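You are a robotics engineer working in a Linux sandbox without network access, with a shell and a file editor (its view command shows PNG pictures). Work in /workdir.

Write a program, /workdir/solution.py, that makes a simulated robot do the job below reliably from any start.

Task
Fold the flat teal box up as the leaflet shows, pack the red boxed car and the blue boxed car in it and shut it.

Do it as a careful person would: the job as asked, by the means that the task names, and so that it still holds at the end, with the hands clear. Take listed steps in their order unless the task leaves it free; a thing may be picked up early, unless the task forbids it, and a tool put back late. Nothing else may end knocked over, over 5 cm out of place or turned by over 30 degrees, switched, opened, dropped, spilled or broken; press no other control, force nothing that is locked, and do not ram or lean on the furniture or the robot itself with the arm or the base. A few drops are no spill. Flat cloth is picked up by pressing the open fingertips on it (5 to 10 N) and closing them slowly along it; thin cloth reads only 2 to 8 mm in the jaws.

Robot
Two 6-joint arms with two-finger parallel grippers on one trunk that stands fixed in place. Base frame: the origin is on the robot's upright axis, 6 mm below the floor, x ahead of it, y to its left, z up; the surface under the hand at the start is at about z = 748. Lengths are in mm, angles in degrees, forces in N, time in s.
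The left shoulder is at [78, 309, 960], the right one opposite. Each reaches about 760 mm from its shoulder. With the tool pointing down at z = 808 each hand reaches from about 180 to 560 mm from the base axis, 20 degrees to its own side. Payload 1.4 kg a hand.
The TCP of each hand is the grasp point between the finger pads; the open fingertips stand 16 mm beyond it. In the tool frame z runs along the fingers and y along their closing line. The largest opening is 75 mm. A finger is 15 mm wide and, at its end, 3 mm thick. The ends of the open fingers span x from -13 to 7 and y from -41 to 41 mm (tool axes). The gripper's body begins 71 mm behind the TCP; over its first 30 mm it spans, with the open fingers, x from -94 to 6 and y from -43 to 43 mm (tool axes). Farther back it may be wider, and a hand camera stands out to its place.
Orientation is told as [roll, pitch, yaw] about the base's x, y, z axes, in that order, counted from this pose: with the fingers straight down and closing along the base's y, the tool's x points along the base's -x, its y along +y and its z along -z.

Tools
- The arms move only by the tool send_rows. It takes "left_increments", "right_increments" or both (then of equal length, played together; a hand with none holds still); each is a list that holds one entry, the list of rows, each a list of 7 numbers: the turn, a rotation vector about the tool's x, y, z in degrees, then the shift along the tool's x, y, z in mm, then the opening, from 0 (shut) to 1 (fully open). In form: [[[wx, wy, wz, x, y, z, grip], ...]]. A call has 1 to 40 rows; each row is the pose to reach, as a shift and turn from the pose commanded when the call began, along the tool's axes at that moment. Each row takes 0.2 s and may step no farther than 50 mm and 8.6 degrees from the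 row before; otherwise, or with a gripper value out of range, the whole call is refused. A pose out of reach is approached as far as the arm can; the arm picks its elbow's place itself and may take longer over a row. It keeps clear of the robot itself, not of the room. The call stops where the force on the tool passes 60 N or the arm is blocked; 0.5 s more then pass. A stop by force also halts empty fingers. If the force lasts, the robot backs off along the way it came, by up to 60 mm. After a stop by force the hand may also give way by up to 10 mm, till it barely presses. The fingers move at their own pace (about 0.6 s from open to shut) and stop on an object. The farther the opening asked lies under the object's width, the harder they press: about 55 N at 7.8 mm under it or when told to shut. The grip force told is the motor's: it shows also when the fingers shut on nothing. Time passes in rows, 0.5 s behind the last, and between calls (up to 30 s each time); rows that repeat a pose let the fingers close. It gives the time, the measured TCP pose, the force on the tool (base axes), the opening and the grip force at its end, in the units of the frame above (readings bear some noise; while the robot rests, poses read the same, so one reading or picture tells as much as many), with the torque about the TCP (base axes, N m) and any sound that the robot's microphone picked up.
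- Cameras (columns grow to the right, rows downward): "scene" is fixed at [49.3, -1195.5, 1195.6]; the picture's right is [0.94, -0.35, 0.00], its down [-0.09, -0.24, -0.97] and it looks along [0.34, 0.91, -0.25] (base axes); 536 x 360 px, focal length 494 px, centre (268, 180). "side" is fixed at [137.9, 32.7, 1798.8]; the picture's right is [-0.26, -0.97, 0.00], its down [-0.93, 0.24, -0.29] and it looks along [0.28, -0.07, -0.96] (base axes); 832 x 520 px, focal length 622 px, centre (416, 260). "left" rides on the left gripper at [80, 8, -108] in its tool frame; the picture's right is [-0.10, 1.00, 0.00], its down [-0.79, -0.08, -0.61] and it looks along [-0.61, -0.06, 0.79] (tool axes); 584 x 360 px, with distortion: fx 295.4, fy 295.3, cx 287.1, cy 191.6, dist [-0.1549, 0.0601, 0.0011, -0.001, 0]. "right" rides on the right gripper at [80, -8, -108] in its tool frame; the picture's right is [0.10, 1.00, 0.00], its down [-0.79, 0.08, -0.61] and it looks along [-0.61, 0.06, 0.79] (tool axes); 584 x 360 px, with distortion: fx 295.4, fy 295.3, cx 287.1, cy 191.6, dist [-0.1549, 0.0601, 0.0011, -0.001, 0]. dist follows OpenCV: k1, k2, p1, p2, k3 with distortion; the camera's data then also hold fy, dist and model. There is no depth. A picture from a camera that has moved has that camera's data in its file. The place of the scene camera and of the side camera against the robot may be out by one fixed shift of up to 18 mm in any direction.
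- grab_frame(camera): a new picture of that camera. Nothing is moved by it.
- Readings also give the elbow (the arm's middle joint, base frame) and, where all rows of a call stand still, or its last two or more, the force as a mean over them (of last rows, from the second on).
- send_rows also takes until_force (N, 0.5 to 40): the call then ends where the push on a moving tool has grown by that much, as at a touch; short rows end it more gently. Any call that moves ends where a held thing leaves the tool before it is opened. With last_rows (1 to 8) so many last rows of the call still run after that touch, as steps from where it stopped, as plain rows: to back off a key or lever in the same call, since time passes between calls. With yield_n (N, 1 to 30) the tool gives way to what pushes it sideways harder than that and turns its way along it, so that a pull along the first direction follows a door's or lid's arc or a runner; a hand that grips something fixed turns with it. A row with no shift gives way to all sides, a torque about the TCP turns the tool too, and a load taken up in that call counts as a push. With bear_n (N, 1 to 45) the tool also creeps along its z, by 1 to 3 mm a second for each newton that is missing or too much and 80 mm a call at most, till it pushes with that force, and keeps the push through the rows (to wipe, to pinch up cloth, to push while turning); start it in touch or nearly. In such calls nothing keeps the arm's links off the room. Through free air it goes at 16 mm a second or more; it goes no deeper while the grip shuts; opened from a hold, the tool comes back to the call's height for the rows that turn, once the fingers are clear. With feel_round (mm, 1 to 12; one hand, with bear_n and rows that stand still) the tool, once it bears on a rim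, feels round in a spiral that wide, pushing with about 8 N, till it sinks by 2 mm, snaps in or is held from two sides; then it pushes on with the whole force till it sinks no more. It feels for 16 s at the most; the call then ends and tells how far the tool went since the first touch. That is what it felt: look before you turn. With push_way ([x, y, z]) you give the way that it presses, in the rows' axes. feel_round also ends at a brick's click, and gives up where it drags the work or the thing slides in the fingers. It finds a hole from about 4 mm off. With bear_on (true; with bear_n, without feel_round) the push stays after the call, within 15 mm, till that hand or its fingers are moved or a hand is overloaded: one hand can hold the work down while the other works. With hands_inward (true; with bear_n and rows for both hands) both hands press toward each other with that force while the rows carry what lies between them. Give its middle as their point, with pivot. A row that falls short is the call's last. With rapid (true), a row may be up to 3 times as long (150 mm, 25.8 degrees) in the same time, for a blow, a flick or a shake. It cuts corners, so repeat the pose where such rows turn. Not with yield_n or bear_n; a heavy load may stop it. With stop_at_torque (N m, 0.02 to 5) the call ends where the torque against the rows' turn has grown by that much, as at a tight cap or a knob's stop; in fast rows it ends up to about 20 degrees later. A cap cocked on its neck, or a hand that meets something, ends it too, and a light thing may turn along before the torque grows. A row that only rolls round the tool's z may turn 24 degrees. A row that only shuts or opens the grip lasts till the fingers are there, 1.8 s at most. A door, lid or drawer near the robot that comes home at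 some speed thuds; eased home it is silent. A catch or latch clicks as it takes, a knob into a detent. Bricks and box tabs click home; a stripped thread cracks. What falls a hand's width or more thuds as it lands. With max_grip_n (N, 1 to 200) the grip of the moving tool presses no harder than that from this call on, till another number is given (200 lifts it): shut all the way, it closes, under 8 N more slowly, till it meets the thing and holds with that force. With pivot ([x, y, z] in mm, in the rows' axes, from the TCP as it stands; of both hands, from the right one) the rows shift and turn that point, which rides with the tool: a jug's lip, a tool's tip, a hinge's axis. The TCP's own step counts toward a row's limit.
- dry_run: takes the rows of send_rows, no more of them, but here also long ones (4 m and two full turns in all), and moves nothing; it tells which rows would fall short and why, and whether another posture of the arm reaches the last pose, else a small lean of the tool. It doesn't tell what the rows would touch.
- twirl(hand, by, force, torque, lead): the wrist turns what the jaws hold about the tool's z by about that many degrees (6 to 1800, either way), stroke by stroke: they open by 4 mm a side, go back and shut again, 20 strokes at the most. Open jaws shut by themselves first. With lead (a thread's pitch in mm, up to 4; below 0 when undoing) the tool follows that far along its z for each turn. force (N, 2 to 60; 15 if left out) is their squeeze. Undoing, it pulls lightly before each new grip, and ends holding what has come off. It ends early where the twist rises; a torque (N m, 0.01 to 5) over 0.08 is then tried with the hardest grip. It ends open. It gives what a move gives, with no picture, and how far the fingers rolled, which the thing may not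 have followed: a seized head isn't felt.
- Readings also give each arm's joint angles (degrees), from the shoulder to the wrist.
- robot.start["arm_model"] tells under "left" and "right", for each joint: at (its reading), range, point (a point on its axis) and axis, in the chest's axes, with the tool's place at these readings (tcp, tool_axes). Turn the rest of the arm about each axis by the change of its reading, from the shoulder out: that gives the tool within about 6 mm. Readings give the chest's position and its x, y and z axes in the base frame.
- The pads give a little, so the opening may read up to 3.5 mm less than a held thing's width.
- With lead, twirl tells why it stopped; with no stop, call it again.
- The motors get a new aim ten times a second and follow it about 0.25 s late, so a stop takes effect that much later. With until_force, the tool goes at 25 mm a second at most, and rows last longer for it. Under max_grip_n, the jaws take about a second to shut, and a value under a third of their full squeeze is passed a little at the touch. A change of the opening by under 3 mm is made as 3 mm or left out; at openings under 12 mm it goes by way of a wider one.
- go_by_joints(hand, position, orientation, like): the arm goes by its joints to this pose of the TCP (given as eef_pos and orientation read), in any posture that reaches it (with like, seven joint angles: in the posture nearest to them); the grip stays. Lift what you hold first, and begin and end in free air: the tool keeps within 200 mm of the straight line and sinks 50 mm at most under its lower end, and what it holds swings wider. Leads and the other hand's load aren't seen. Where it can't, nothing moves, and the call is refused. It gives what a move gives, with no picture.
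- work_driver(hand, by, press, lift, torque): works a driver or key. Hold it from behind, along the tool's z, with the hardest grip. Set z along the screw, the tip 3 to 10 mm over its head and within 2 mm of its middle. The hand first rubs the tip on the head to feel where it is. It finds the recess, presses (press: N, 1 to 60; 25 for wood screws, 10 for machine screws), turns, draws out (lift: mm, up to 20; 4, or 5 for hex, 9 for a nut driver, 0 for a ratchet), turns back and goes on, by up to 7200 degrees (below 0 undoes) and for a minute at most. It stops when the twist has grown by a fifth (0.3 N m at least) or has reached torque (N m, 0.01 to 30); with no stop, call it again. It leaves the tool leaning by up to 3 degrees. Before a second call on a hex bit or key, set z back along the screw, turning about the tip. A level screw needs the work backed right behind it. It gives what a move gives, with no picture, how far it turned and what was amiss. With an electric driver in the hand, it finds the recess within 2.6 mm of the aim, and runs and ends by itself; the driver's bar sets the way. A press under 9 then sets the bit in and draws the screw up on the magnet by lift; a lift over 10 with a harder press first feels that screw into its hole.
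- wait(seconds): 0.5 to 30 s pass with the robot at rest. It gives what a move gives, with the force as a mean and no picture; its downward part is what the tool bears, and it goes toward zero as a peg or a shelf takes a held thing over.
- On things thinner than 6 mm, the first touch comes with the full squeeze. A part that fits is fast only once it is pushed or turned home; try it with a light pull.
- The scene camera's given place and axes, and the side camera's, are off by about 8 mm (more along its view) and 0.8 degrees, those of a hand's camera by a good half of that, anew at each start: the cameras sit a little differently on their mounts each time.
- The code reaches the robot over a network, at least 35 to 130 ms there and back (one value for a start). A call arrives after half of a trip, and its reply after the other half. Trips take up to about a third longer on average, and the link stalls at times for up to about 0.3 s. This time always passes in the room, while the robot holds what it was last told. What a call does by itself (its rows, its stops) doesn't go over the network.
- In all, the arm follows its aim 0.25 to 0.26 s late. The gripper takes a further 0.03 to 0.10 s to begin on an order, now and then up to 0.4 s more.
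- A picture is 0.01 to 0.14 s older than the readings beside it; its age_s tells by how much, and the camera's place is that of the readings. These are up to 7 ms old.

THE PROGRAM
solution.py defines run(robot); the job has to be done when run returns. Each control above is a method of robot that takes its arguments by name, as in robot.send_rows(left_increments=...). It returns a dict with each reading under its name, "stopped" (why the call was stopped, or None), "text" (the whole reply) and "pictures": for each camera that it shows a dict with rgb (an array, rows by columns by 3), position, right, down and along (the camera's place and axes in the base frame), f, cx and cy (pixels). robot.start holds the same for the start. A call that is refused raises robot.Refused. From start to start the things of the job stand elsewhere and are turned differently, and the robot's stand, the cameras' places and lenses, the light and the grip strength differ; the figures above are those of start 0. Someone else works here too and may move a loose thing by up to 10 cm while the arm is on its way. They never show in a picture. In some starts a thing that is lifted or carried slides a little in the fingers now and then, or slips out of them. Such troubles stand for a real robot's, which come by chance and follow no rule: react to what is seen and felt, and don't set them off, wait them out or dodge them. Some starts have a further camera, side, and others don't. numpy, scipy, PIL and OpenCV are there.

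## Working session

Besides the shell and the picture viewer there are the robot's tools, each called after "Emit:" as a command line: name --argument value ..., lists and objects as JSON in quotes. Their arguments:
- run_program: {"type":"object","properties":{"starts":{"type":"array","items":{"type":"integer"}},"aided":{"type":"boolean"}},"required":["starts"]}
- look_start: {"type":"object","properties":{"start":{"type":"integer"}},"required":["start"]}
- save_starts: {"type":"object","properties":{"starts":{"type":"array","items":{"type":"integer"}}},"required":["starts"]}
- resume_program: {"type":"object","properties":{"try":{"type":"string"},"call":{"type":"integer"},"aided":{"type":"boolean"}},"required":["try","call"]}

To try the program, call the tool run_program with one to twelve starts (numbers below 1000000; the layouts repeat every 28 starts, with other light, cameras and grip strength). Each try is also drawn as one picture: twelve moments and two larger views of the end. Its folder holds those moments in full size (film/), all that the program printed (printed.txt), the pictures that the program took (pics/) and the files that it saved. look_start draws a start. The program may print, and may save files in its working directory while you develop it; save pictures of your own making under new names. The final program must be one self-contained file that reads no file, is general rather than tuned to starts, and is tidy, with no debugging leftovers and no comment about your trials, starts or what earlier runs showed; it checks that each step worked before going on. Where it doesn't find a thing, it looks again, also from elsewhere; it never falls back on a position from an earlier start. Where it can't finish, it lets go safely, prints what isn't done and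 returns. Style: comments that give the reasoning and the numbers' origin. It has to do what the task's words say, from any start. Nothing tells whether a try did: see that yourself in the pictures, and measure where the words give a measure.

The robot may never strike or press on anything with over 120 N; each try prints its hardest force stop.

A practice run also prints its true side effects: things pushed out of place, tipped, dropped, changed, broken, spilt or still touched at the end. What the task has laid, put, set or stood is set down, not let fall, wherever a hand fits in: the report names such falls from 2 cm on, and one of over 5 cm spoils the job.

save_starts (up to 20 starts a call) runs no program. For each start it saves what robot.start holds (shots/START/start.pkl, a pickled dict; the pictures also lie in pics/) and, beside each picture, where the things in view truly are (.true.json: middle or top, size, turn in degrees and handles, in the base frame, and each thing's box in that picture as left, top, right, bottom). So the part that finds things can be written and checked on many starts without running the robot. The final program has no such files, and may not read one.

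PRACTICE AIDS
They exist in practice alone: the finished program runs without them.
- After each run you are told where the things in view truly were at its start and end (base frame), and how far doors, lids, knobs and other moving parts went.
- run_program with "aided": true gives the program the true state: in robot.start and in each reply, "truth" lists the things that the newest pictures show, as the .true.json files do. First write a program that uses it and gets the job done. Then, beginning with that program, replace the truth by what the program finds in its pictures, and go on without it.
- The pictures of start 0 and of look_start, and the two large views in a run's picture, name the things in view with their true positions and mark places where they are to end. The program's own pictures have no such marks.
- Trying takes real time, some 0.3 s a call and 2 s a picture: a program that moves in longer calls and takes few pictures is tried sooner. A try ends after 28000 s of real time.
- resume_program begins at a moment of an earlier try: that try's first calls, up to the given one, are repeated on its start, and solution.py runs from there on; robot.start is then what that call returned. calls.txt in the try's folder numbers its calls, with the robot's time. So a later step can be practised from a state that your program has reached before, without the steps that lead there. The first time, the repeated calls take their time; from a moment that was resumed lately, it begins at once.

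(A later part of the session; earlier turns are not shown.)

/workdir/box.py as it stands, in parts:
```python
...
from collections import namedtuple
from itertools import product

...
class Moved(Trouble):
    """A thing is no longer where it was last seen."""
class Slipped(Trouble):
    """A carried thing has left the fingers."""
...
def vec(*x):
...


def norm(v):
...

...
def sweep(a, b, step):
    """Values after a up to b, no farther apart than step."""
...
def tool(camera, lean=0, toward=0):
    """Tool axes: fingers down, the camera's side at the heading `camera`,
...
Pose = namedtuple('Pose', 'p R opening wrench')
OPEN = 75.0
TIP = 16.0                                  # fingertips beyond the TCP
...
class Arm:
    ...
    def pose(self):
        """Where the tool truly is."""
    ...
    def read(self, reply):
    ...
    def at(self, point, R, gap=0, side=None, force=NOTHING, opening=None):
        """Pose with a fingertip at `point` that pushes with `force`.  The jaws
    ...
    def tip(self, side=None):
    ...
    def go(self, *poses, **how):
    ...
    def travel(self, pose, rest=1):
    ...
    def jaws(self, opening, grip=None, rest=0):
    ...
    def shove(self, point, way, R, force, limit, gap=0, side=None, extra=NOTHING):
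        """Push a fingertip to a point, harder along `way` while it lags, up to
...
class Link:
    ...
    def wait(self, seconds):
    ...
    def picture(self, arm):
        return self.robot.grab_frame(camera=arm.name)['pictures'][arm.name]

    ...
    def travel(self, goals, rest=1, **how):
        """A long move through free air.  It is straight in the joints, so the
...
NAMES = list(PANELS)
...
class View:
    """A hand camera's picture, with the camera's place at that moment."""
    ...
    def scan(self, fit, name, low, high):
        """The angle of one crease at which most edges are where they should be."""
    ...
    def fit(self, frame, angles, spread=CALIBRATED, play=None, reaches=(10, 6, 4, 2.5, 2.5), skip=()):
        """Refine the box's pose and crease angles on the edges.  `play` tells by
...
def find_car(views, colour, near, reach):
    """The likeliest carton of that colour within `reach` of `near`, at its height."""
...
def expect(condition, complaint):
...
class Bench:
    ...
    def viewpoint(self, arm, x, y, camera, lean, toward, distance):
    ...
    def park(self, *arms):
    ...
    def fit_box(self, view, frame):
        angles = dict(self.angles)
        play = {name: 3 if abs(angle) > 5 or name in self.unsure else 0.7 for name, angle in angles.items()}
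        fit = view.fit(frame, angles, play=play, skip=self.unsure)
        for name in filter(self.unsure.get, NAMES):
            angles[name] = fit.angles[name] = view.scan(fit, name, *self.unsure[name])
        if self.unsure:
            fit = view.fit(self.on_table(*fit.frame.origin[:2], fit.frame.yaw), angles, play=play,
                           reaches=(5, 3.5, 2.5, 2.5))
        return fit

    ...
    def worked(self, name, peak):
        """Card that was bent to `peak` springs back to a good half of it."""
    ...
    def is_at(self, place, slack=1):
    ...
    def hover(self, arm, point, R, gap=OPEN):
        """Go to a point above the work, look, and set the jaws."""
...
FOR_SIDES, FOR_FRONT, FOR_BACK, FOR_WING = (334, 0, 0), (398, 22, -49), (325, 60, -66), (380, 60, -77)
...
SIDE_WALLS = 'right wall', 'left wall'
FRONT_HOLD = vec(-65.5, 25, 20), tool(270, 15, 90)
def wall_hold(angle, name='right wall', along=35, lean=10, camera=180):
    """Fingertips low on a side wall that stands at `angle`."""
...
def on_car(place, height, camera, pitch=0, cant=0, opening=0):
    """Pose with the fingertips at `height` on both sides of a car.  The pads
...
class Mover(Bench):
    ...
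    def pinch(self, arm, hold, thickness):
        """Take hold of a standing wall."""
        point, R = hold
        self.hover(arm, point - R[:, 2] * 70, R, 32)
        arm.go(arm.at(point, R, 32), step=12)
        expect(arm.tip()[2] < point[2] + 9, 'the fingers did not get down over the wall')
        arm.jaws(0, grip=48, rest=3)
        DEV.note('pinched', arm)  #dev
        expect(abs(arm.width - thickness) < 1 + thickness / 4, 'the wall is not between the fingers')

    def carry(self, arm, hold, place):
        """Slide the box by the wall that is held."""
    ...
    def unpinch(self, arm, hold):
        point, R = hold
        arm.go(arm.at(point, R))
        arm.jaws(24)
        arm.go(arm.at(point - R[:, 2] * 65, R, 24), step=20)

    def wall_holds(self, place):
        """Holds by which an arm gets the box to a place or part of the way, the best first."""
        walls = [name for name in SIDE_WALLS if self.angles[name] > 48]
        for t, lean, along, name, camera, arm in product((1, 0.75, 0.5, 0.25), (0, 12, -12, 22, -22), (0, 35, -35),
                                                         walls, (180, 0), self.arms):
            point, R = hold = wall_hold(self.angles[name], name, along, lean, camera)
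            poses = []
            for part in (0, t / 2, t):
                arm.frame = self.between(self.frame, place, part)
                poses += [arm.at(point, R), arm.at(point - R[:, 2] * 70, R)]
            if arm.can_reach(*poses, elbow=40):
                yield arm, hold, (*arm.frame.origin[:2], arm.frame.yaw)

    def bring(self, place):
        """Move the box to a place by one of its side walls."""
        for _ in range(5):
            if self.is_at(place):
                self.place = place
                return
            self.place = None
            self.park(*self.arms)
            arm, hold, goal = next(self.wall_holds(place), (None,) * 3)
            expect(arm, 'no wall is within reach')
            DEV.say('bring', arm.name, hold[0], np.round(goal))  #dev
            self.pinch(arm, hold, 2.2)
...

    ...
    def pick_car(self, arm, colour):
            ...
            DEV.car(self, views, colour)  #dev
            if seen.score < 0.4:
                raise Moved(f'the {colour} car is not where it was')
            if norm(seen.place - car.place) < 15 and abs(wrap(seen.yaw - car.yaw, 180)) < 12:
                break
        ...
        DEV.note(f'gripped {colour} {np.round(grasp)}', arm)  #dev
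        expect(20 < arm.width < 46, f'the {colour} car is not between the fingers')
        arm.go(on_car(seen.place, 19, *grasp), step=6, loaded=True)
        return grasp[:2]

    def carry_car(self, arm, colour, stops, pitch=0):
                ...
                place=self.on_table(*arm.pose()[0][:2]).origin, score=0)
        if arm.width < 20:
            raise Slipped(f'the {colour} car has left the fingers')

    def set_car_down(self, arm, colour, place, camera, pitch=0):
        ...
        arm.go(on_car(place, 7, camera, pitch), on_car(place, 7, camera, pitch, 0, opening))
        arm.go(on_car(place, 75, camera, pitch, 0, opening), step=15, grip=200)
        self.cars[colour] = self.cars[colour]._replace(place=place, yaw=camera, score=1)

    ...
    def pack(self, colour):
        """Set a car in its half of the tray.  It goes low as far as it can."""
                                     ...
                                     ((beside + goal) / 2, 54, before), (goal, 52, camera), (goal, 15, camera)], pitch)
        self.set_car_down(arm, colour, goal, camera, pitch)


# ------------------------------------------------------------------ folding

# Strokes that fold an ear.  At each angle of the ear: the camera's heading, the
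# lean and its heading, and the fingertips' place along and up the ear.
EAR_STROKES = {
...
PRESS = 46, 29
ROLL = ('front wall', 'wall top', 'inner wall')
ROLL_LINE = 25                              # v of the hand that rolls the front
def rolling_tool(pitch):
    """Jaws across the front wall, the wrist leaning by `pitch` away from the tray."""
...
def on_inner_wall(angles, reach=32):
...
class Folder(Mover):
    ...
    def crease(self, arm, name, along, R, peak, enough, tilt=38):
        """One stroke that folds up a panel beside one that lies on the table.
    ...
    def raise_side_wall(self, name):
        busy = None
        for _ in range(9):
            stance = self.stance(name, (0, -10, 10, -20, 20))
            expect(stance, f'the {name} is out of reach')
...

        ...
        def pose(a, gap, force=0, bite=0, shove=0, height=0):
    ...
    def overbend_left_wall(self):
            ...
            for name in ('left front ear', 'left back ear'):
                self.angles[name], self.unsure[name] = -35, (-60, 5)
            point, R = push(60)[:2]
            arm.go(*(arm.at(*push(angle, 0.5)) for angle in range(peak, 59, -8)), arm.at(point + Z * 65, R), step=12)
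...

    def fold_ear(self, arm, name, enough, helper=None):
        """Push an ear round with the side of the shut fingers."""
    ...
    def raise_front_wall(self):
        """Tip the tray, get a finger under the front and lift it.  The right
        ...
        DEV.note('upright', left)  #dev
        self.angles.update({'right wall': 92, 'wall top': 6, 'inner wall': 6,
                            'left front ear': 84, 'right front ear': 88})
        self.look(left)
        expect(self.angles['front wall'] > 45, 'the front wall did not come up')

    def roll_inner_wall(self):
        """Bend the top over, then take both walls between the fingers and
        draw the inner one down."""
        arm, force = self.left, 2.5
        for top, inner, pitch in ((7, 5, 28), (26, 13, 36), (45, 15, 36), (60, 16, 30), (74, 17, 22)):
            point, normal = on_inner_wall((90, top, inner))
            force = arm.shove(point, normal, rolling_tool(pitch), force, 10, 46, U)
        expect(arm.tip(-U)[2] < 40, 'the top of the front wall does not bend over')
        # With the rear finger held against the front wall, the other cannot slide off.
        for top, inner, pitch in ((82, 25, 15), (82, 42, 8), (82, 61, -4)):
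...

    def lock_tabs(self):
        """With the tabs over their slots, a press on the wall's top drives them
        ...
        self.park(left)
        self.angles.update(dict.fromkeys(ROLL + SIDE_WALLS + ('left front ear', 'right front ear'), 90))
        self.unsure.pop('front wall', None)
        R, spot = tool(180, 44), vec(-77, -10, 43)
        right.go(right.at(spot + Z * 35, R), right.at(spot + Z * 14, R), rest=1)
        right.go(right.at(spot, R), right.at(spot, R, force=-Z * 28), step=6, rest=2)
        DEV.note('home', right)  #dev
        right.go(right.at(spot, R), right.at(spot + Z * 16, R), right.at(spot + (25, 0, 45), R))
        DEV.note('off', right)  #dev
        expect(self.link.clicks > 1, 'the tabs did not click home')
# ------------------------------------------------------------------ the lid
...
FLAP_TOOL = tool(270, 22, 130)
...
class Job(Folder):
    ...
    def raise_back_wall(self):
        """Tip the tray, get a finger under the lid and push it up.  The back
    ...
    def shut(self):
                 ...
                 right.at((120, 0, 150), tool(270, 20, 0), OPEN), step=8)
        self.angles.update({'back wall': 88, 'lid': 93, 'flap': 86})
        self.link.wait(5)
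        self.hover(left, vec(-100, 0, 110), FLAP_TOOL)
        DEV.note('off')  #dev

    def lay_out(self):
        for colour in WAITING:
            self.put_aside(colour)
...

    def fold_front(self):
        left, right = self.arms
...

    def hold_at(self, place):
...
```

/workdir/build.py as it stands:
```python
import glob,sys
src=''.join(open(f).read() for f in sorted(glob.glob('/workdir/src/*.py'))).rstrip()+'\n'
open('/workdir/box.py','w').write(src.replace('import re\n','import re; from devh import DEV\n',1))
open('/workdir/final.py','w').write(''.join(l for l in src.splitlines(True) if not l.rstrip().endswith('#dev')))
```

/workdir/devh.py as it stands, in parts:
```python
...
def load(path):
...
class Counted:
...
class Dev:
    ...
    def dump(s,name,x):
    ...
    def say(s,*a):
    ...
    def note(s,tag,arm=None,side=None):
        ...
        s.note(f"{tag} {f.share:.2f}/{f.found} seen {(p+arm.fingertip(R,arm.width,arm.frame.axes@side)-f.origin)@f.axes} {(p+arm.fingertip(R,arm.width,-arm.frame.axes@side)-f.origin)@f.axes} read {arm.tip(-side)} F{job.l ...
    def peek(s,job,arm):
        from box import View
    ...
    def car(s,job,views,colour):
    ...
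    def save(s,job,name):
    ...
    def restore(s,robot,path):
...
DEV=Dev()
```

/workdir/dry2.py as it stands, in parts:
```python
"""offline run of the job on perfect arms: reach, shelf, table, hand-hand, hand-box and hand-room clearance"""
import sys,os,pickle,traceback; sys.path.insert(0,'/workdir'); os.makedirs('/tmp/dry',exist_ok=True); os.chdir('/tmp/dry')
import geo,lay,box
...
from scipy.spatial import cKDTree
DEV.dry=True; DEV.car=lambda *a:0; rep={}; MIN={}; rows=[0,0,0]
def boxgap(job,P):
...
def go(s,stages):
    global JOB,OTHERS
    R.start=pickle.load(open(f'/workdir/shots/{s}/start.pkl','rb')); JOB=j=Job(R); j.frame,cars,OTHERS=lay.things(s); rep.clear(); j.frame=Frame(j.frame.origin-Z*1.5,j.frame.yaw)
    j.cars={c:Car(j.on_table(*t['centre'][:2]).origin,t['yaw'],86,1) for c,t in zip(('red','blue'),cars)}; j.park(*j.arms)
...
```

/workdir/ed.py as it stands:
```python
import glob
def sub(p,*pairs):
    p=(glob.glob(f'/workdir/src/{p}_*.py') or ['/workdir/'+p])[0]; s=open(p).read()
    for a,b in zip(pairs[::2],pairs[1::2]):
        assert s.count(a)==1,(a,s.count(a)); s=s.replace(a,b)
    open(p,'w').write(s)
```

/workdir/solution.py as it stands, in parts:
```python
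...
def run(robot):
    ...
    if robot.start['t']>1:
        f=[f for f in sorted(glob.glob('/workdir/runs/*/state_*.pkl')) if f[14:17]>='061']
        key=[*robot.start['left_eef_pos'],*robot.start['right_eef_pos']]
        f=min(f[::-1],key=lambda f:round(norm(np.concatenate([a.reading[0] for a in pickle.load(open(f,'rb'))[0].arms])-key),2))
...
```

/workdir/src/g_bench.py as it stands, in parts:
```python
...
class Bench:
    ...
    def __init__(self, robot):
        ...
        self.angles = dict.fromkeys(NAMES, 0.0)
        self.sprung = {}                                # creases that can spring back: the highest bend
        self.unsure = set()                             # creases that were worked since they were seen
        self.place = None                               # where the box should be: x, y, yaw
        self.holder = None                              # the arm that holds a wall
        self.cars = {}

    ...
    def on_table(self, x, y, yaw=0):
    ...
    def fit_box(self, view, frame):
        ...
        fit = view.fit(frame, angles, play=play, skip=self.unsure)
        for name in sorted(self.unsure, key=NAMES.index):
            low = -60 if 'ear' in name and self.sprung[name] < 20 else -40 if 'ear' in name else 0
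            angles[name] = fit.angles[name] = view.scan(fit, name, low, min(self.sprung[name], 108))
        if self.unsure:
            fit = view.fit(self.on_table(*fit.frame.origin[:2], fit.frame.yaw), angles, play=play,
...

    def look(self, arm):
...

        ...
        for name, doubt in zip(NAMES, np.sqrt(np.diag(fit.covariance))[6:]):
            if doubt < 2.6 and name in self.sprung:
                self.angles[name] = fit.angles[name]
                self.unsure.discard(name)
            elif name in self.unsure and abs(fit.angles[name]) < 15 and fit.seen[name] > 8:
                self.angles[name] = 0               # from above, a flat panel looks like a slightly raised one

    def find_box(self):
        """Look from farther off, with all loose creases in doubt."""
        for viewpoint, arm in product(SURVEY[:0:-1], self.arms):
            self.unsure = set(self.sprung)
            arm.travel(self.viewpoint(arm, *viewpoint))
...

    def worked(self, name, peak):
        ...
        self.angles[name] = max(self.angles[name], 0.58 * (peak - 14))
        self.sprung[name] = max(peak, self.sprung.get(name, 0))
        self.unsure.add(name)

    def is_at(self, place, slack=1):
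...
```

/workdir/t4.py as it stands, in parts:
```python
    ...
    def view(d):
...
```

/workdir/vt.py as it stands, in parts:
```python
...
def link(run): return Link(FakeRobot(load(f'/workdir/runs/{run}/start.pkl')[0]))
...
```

```bash
cd /workdir && cat > /tmp/e2.py <<'EOF'
import sys; sys.path.insert(0,'/workdir')
from ed import sub
sub('g','''        self.sprung = {}                                # creases that can spring back: the highest bend
        self.unsure = set()                             # creases that were worked since they were seen
''','''        self.loose = {}                                 # creases that can spring back, with their range
        self.unsure = {}                                # those of them that were worked since last seen
''','''        for name in sorted(self.unsure, key=NAMES.index):
            low = -60 if 'ear' in name and self.sprung[name] < 20 else -40 if 'ear' in name else 0
            angles[name] = fit.angles[name] = view.scan(fit, name, low, min(self.sprung[name], 108))
''','''        for name in filter(self.unsure.get, NAMES):
            angles[name] = fit.angles[name] = view.scan(fit, name, *self.unsure[name])
''','''            if doubt < 2.6 and name in self.sprung:
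                self.angles[name] = fit.angles[name]
                self.unsure.discard(name)
''','''            if doubt < 2.6 and name in self.loose:
                self.angles[name] = fit.angles[name]
                self.unsure.pop(name, None)
''','self.unsure = set(self.sprung)','self.unsure = dict(self.loose)','''        self.sprung[name] = max(peak, self.sprung.get(name, 0))
        self.unsure.add(name)
''','''        high = np.clip(peak, self.loose.get(name, (0, 0))[1], 108)
        self.loose[name] = self.unsure[name] = (-40 if 'ear' in name else 0, high)
''')
sub('h','''            if seen.score < 0.4:
                raise Moved(f'the {colour} car is not where it was')
''','''            expect(seen.score > 0.4, f'the {colour} car is not where it was')
''','''        if arm.width < 20:
            raise Slipped(f'the {colour} car has left the fingers')
''','''        expect(arm.width > 20, f'the {colour} car has left the fingers')
''','''        expect(abs(arm.width - thickness) < 1 + thickness / 4, 'the wall is not between the fingers')
''','''        expect(abs(arm.width - thickness) < 1 + thickness / 4, 'the wall is not between the fingers')
        self.holder = arm
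''','''        arm.jaws(24)
        arm.go(arm.at(point - R[:, 2] * 65, R, 24), step=20)
''','''        arm.jaws(24)
        self.holder = None
        arm.go(arm.at(point - R[:, 2] * 65, R, 24), step=20)

    def let_go(self):
        """Ease off, set down a car that is held, and draw back along the fingers."""
        for arm in sorted(self.arms, key=lambda arm: arm is self.holder):
            p, R = arm.pose()
            here, height = Pose(p, R, arm.aim.opening, np.zeros(6)), p[2] - self.frame.origin[2]
            with suppress(Trouble):
                arm.travel(here)
                if arm is self.carrier and arm.width > 20:
                    arm.go(here._replace(p=p - Z * (height - TIP - 6)), step=7, rest=2)
            with suppress(Trouble):
                arm.jaws(min(OPEN, arm.width + 16) if arm.width > 1 else 0)
                arm.go(arm.aim._replace(p=arm.aim.p - R[:, 2] * np.clip(170 - height, 0, 80)), step=15)
        self.holder = self.carrier = None
        for arm in self.arms:
            with suppress(Trouble):
                self.park(arm)
        DEV.note('let go')  #dev
''','''        expect(20 < arm.width < 46, f'the {colour} car is not between the fingers')
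''','''        expect(20 < arm.width < 46, f'the {colour} car is not between the fingers')
        self.carrier = arm
''','''        arm.go(on_car(place, 75, camera, pitch, 0, opening), step=15, grip=200)
''','''        self.carrier = None
        arm.go(on_car(place, 75, camera, pitch, 0, opening), step=15, grip=200)
''','''        self.set_car_down(arm, colour, goal, camera, pitch)

''','''        self.set_car_down(arm, colour, goal, camera, pitch)
        arm.jaws(OPEN, rest=2)
        views = [View(arm, self.link.picture(arm))]
        self.cars[colour] = find_car(views, colour, goal, 25)
        DEV.car(self, views, colour)  #dev

''','''    def bring(self, place):
        """Move the box to a place by one of its side walls."""
        for _ in range(5):
            if self.is_at(place):
''','''    def hold_at(self, arm, hold, thickness, place):
        """Have the box at a place, held by a wall and pressed to the table."""
        if not self.holder:
            self.pinch(arm, hold, thickness)
        if not self.is_at(place):
            self.carry(arm, hold, place)
        self.place = place
        arm.go(arm.at(*hold, force=-Z * 6), rest=1)

    def bring(self, place, slack=1):
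        """Move the box to a place by one of its side walls."""
        for _ in range(5):
            if self.is_at(place, slack):
''')
sub('g','''        self.holder = None                              # the arm that holds a wall
''','''        self.holder = self.carrier = None               # the arm that holds a wall, or a car
''')
sub('a','from itertools','from contextlib import suppress\nfrom itertools')
sub('i','''                self.angles[name], self.unsure[name] = -35, (-60, 5)
''','''                self.angles[name] = -35
                self.loose[name] = self.unsure[name] = (-60, 5)
''','''        for _ in range(9):
            stance''','''        for _ in range(STROKES):
            stance''','''ROLL = (''','''STROKES = 20                                # on slippery card the bite holds only now and then
ROLL = (''','''        self.angles.update(dict.fromkeys(ROLL + SIDE_WALLS + ('left front ear', 'right front ear'), 90))
        self.unsure.pop('front wall', None)
        R, spot = tool(180, 44), vec(-77, -10, 43)
        right.go(right.at(spot + Z * 35, R), right.at(spot + Z * 14, R), rest=1)
        right.go(right.at(spot, R), right.at(spot, R, force=-Z * 28), step=6, rest=2)
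        DEV.note('home', right)  #dev
        right.go(right.at(spot, R), right.at(spot + Z * 16, R), right.at(spot + (25, 0, 45), R))
        DEV.note('off', right)  #dev
        expect(self.link.clicks > 1, 'the tabs did not click home')''','''        for v in (-10, 25, -45):
            R, spot = tool(180, 44), vec(-77, v, 43)
            right.go(right.at(spot + Z * 35, R), right.at(spot + Z * 14, R), rest=1)
            right.go(right.at(spot, R), right.at(spot, R, force=-Z * 28), step=6, rest=2)
            DEV.note('home', right)  #dev
            right.go(right.at(spot, R), right.at(spot + Z * 16, R), right.at(spot + (25, 0, 45), R))
            if self.link.clicks > 1:
                break
        DEV.note('off', right)  #dev
        right.go(right.at((130, -130, 130), tool(240, 10, 0), OPEN))
        expect(self.link.clicks > 1, 'the tabs did not click home')
        for name in ROLL + SIDE_WALLS + ('left front ear', 'right front ear'):
            self.angles[name] = 90
            self.loose.pop(name, None)
            self.unsure.pop(name, None)

''','''    def roll_inner_wall(self):
        """Bend the top over, then take both walls between the fingers and
        draw the inner one down."""
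        arm, force = self.left, 2.5
        for top, inner, pitch in ((7, 5, 28), (26, 13, 36), (45, 15, 36), (60, 16, 30), (74, 17, 22)):
            point, normal = on_inner_wall((90, top, inner))
            force = arm.shove(point, normal, rolling_tool(pitch), force, 10, 46, U)
        expect(arm.tip(-U)[2] < 40, 'the top of the front wall does not bend over')
''','''    def gather_front_wall(self):
        """Raise a front that has been rolled before and has sprung open."""
        left, right = self.arms
        R = rolling_tool(36)
        self.hover(left, vec(-135, ROLL_LINE, 90), rolling_tool(28))
        left.go(left.at((-135, ROLL_LINE, 35), R, OPEN, -U), left.at((-125, ROLL_LINE, 18), R, OPEN, -U), step=10)
        left.go(left.at((-85, ROLL_LINE, 21), R, OPEN, -U, U * 2), step=5, rest=1)
        right.go(right.at(*wall_hold(94), force=-Z * 5), swing=3, rest=1)
        left.go(left.at((-71.5, ROLL_LINE, 22), R, OPEN, -U, U * 4), step=5, rest=1)
        DEV.note('gathered', left, -U)  #dev

    def roll_inner_wall(self):
        """Bend the top over, then take both walls between the fingers and
        draw the inner one down."""
        arm, force = self.left, 2.5
        bends = (7, 5, 28), (26, 13, 36), (45, 15, 36), (60, 16, 30), (74, 17, 22)
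        if self.angles['wall top'] + self.angles['inner wall'] < 60:
            self.raise_front_wall()
        else:
            self.gather_front_wall()
            bends = bends[-1:]
        self.worked('wall top', 74)
        for top, inner, pitch in bends:
            point, normal = on_inner_wall((90, top, inner))
            force = arm.shove(point, normal, rolling_tool(pitch), force, 10, 46, U)
        expect(arm.tip(-U)[2] < 40, 'the top of the front wall does not bend over')
        self.worked('inner wall', 122)
''','''        self.angles.update({'right wall': 92, 'wall top': 6, 'inner wall': 6,
                            'left front ear': 84, 'right front ear': 88})
''','''        self.angles.update({'right wall': 92, 'wall top': top + 6, 'inner wall': inner + 6,
                            'left front ear': 84, 'right front ear': 88})
''','''        poses = []
        for angle, pitch in ((25, 36), (45, 34), (70, 28)):
            point, normal = on_inner_wall((angle, 3, 2), 25)
''','''        poses, top, inner = [], self.angles['wall top'], self.angles['inner wall']
        for angle, pitch in ((25, 36), (45, 34), (70, 28)):
            point, normal = on_inner_wall((angle, top + 3, inner + 2), 25)
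''')
s=open('/workdir/src/j_lid.py').read()
s=s[:s.index('    def fold_front')]+'''    def fold_first_ear(self):
        self.fold_ear(self.right, 'right front ear', 62, helper=self.left)

    def fold_front(self):
        left, right = self.arms
        self.hover(right, vec(40, -100, 90), wall_hold(75)[1])
        start = self.angles['right wall']
        self.hold_at(right, wall_hold(start), 2.2, FOR_FRONT)
        right.go(*(right.at(*wall_hold(angle), force=-Z * 8) for angle in sweep(start, 82, 8)), swing=4, rest=2)
        self.angles['right wall'] = 82
        if self.angles['front wall'] < 25:
            self.fold_ear(left, 'left front ear', 60)
        self.roll_inner_wall()
        self.lock_tabs()

    def fold_back_ears(self):
        self.hold_at(self.left, FRONT_HOLD, 8.8, FOR_BACK)
        self.fold_ear(self.right, 'right back ear', 84)
        self.fold_ear(self.right, 'left back ear', 84)

    def fold_wings(self):
        for name, place, R, along, peak, enough, tilt in (('right wing', FOR_WING, tool(0), 190, 174, 88, 29),
                                                          ('left wing', FOR_BACK, tool(0), 190, 174, 88, 38),
                                                          ('flap', FOR_BACK, tool(270), 0, 122, 54, 38)):
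            if self.angles[name] > enough and name not in self.unsure:
                continue
            self.hold_at(self.left, FRONT_HOLD, 8.8, place)
            expect(any(self.crease(self.right, name, along, R, peak, enough, tilt) for _ in range(STROKES)),
                   f'the {name} does not stay up')

    def fold_back_wall(self):
        if self.angles['back wall'] < 28:
            self.hold_at(self.left, FRONT_HOLD, 8.8, FOR_BACK)
            self.raise_back_wall()
            self.unpinch(self.left, FRONT_HOLD)
        self.hover(self.left, vec(-60, 25, 95), tool(200, 10, 135))
        expect(self.angles['back wall'] > 28, 'the back wall does not stay up')

    def pack_red(self):
        self.pack('red')
        self.park(self.left)

    def pack_blue(self):
        right = self.right
        self.park(right)
        self.pack('blue')
        right.go(right.at((30, -31, 170), tool(-20, 8, 0), OPEN), right.at((200, -31, 185), tool(270), OPEN))

    def attempt(self, step):
        """Do a step.  After any trouble let go, see how things stand, and take it up again."""
        for count in range(ATTEMPTS):
            try:
                if count and self.cars:
                    self.find_box()
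                    if self.place:
                        self.bring(self.place, 1.8)
                step(self)
                return True
            except Trouble as trouble:
                print(trouble)
                DEV.trouble(trouble)  #dev
                self.let_go()
        return False


ATTEMPTS = 5
STEPS = (('find the box and the cars', Job.survey), ('lay out the work', Job.lay_out),
         ('fold the side walls', Job.fold_sides), ('fold the front ears', Job.fold_first_ear),
         ('roll and lock the front wall', Job.fold_front), ('fold the back ears', Job.fold_back_ears),
         ("fold the lid's wings and flap", Job.fold_wings), ('fold the back wall', Job.fold_back_wall),
         ('pack the red car', Job.pack_red), ('pack the blue car', Job.pack_blue), ('shut the box', Job.shut))


def run(robot):
    job = Job(robot)
    for k, (_, step) in enumerate(STEPS):
        if not job.attempt(step):
            print('Not done:', ', '.join(what for what, _ in STEPS[k:]))
            return
    print('The box is folded, packed and shut.')
'''
s=s.replace('''        self.angles.update({'back wall': 88, 'lid': 93, 'flap': 86})
        self.link.wait(5)
        self.hover(left, vec(-100, 0, 110), FLAP_TOOL)
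        DEV.note('off')  #dev
''','''        self.angles.update({'back wall': 88, 'lid': 93, 'flap': 86})
        self.worked('lid', 100)
        self.park(left, right)
        self.link.wait(5)
        DEV.views(self)  #dev
        DEV.note('off')  #dev
''')
open('/workdir/src/j_lid.py','w').write(s)
sub('devh.py','''    def peek(s''','''    def trouble(s,e):
        import traceback
        s.note('TROUBLE '+str(e)+' '+' '.join(f'{f.name}:{f.lineno}' for f in traceback.extract_tb(e.__traceback__)[1:] if f.name not in ('expect','go','move','play')))
    def views(s,job):
        from box import vec,tool
        for arm,vp in ((job.left,(325,60,75,-10,75,260)),(job.left,(325,60,115,10,115,240)),(job.right,(325,-60,156,10,156,240))):
            try: arm.travel(job.viewpoint(arm,*vp)); s.peek(job,arm); job.park(arm)
            except Exception as e: s.say('view',e)
    def peek(s''')
EOF
python /tmp/e2.py; python build.py; cat > w_all.py <<'EOF'
import sys; sys.path.insert(0,'/workdir')
import box,traceback,glob
from box import *
from devh import *
box.ATTEMPTS=3; box.print=lambda *a:0
def run(robot):
    k0=0
    if robot.start['t']>1:
        f=[f for f in sorted(glob.glob('/workdir/runs/*/state_*.pkl')) if f[14:17]>='073']
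        key=[*robot.start['left_eef_pos'],*robot.start['right_eef_pos']]
        f=min(f[::-1],key=lambda f:round(norm(np.concatenate([a.reading[0] for a in pickle.load(open(f,'rb'))[0].arms])-key),2))
        job=DEV.restore(robot,f); k0=int(f[f.rindex('_')+1:-4]); DEV.say('FROM',f)
    else: job=Job(Counted(robot))
    DEV.dump('start.pkl',load(f[:f.rindex('/')]+'/start.pkl')[0] if k0 else {k:v for k,v in robot.start.items() if k!='pictures'})
    for k in range(k0,len(STEPS)):
        if k>k0: DEV.save(job,k)
        if not job.attempt(STEPS[k][1]): print('FAILED',k); return
    DEV.say('DONE')
EOF
sed -i 's/STAGES/STEPS/g' dry2.py; sed -i 's/DEV.dry=True; DEV.car=lambda \*a:0;/DEV.dry=True; DEV.car=lambda *a:0; DEV.peek=lambda *a:0;/' dry2.py; time python dry2.py 2>&1 | cut -c1-200
```

```text
6 fold_front:1683 roll_inner_wall:1493 l 1/2 tip[-56.  25.  23.] hands-7
6 fold_front:1683 roll_inner_wall:1499 l 0/2 tip[-56.  25.  22.] hands-6
6 fold_front:1683 roll_inner_wall:1501 l 0/12 tip[-59.  25.  21.] hands-7
6 fold_front:1684 lock_tabs:1517 r 2/6 tip[-77. -55.  43.] box right wall-0
6 fold_front:1684 lock_tabs:1519 r 0/7 tip[-77. -55.  43.] box right wall-0
6 fold_front:1684 lock_tabs:1528 r 0/12 tip[-77. -55.  43.] box right wall-0
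6 fold_front:1684 lock_tabs:1535 r 2/15 tip[-77. -45.  43.] box right wall-5
6 fold_front:1684 lock_tabs:1537 r 0/15 tip[-77. -45.  43.] box right wall-5
6 fold_front:1684 lock_tabs:1534 r 3/4 tip[-77. -45.  57.] box right wall-5
6 shut:1621 lower_lid:1600 r 4/7 tip[93. -0. 94.] box flap-9
6 shut:1621 lower_lid:1605 r 3/4 tip[72. -0. 70.] box lid-9
6 shut:1621 lower_lid:1608 r 5/6 tip[51. -0. 47.] box lid-9
6 shut:1621 lower_lid:1612 shove:273 r 0/1 tip[52. -0. 48.] box lid-9
6 shut:1621 lower_lid:1614 r 0/1 tip[47. -0. 51.] box flap-9
6 shut:1626 r 2/3 tip[45. -0. 47.] box lid-9
6 shut:1632 r 1/2 tip[43. -0. 40.] box lid-9
6 shut:1636 r 2/3 tip[49. -0. 32.] box lid-9
6 shut:1638 r 8/21 tip[70. -0. 72.] box lid-9
rows,calls,pictures [2051, 291, 44] time 584.8000000000001
real	0m14.299s
user	0m14.307s
sys	0m0.067s
```

```bash
cd /workdir && sed -i 's/for v in (-10, 25, -45)/for v in (-10, 25, -35)/' src/i_fold.py && python build.py && cat > /tmp/t.py <<'EOF'
import sys; sys.path.insert(0,'/workdir')
import dry2
from dry2 import *
dry2.ALL=True
def prep(j):
    j.frame=j.on_table(*FOR_FRONT); j.place=FOR_FRONT
    j.angles.update({'front wall':47,'wall top':42,'inner wall':66,'left wall':85,'right wall':75,'left front ear':78,'right front ear':76})
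def f(j):
    left,right=j.arms
    j.hover(right, vec(40, -100, 90), wall_hold(75)[1]); j.hold_at(right, wall_hold(75), 2.2, FOR_FRONT); j.gather_front_wall(); j.let_go(); j.find_box()
    j.frame=j.on_table(*FOR_BACK); j.angles.update(dict.fromkeys(NAMES[1:],90)); DEV.views(j)
go(6,[(0,prep),(0,f)])
EOF
python /tmp/t.py; cp w_all.py solution.py
```

```text
6 let_go:1095 l 0/1 tip[-40.  25.  45.] box left front ear-9
6 let_go:1095 r 0/1 tip[ 35. -76.  15.] box right wall-8
```

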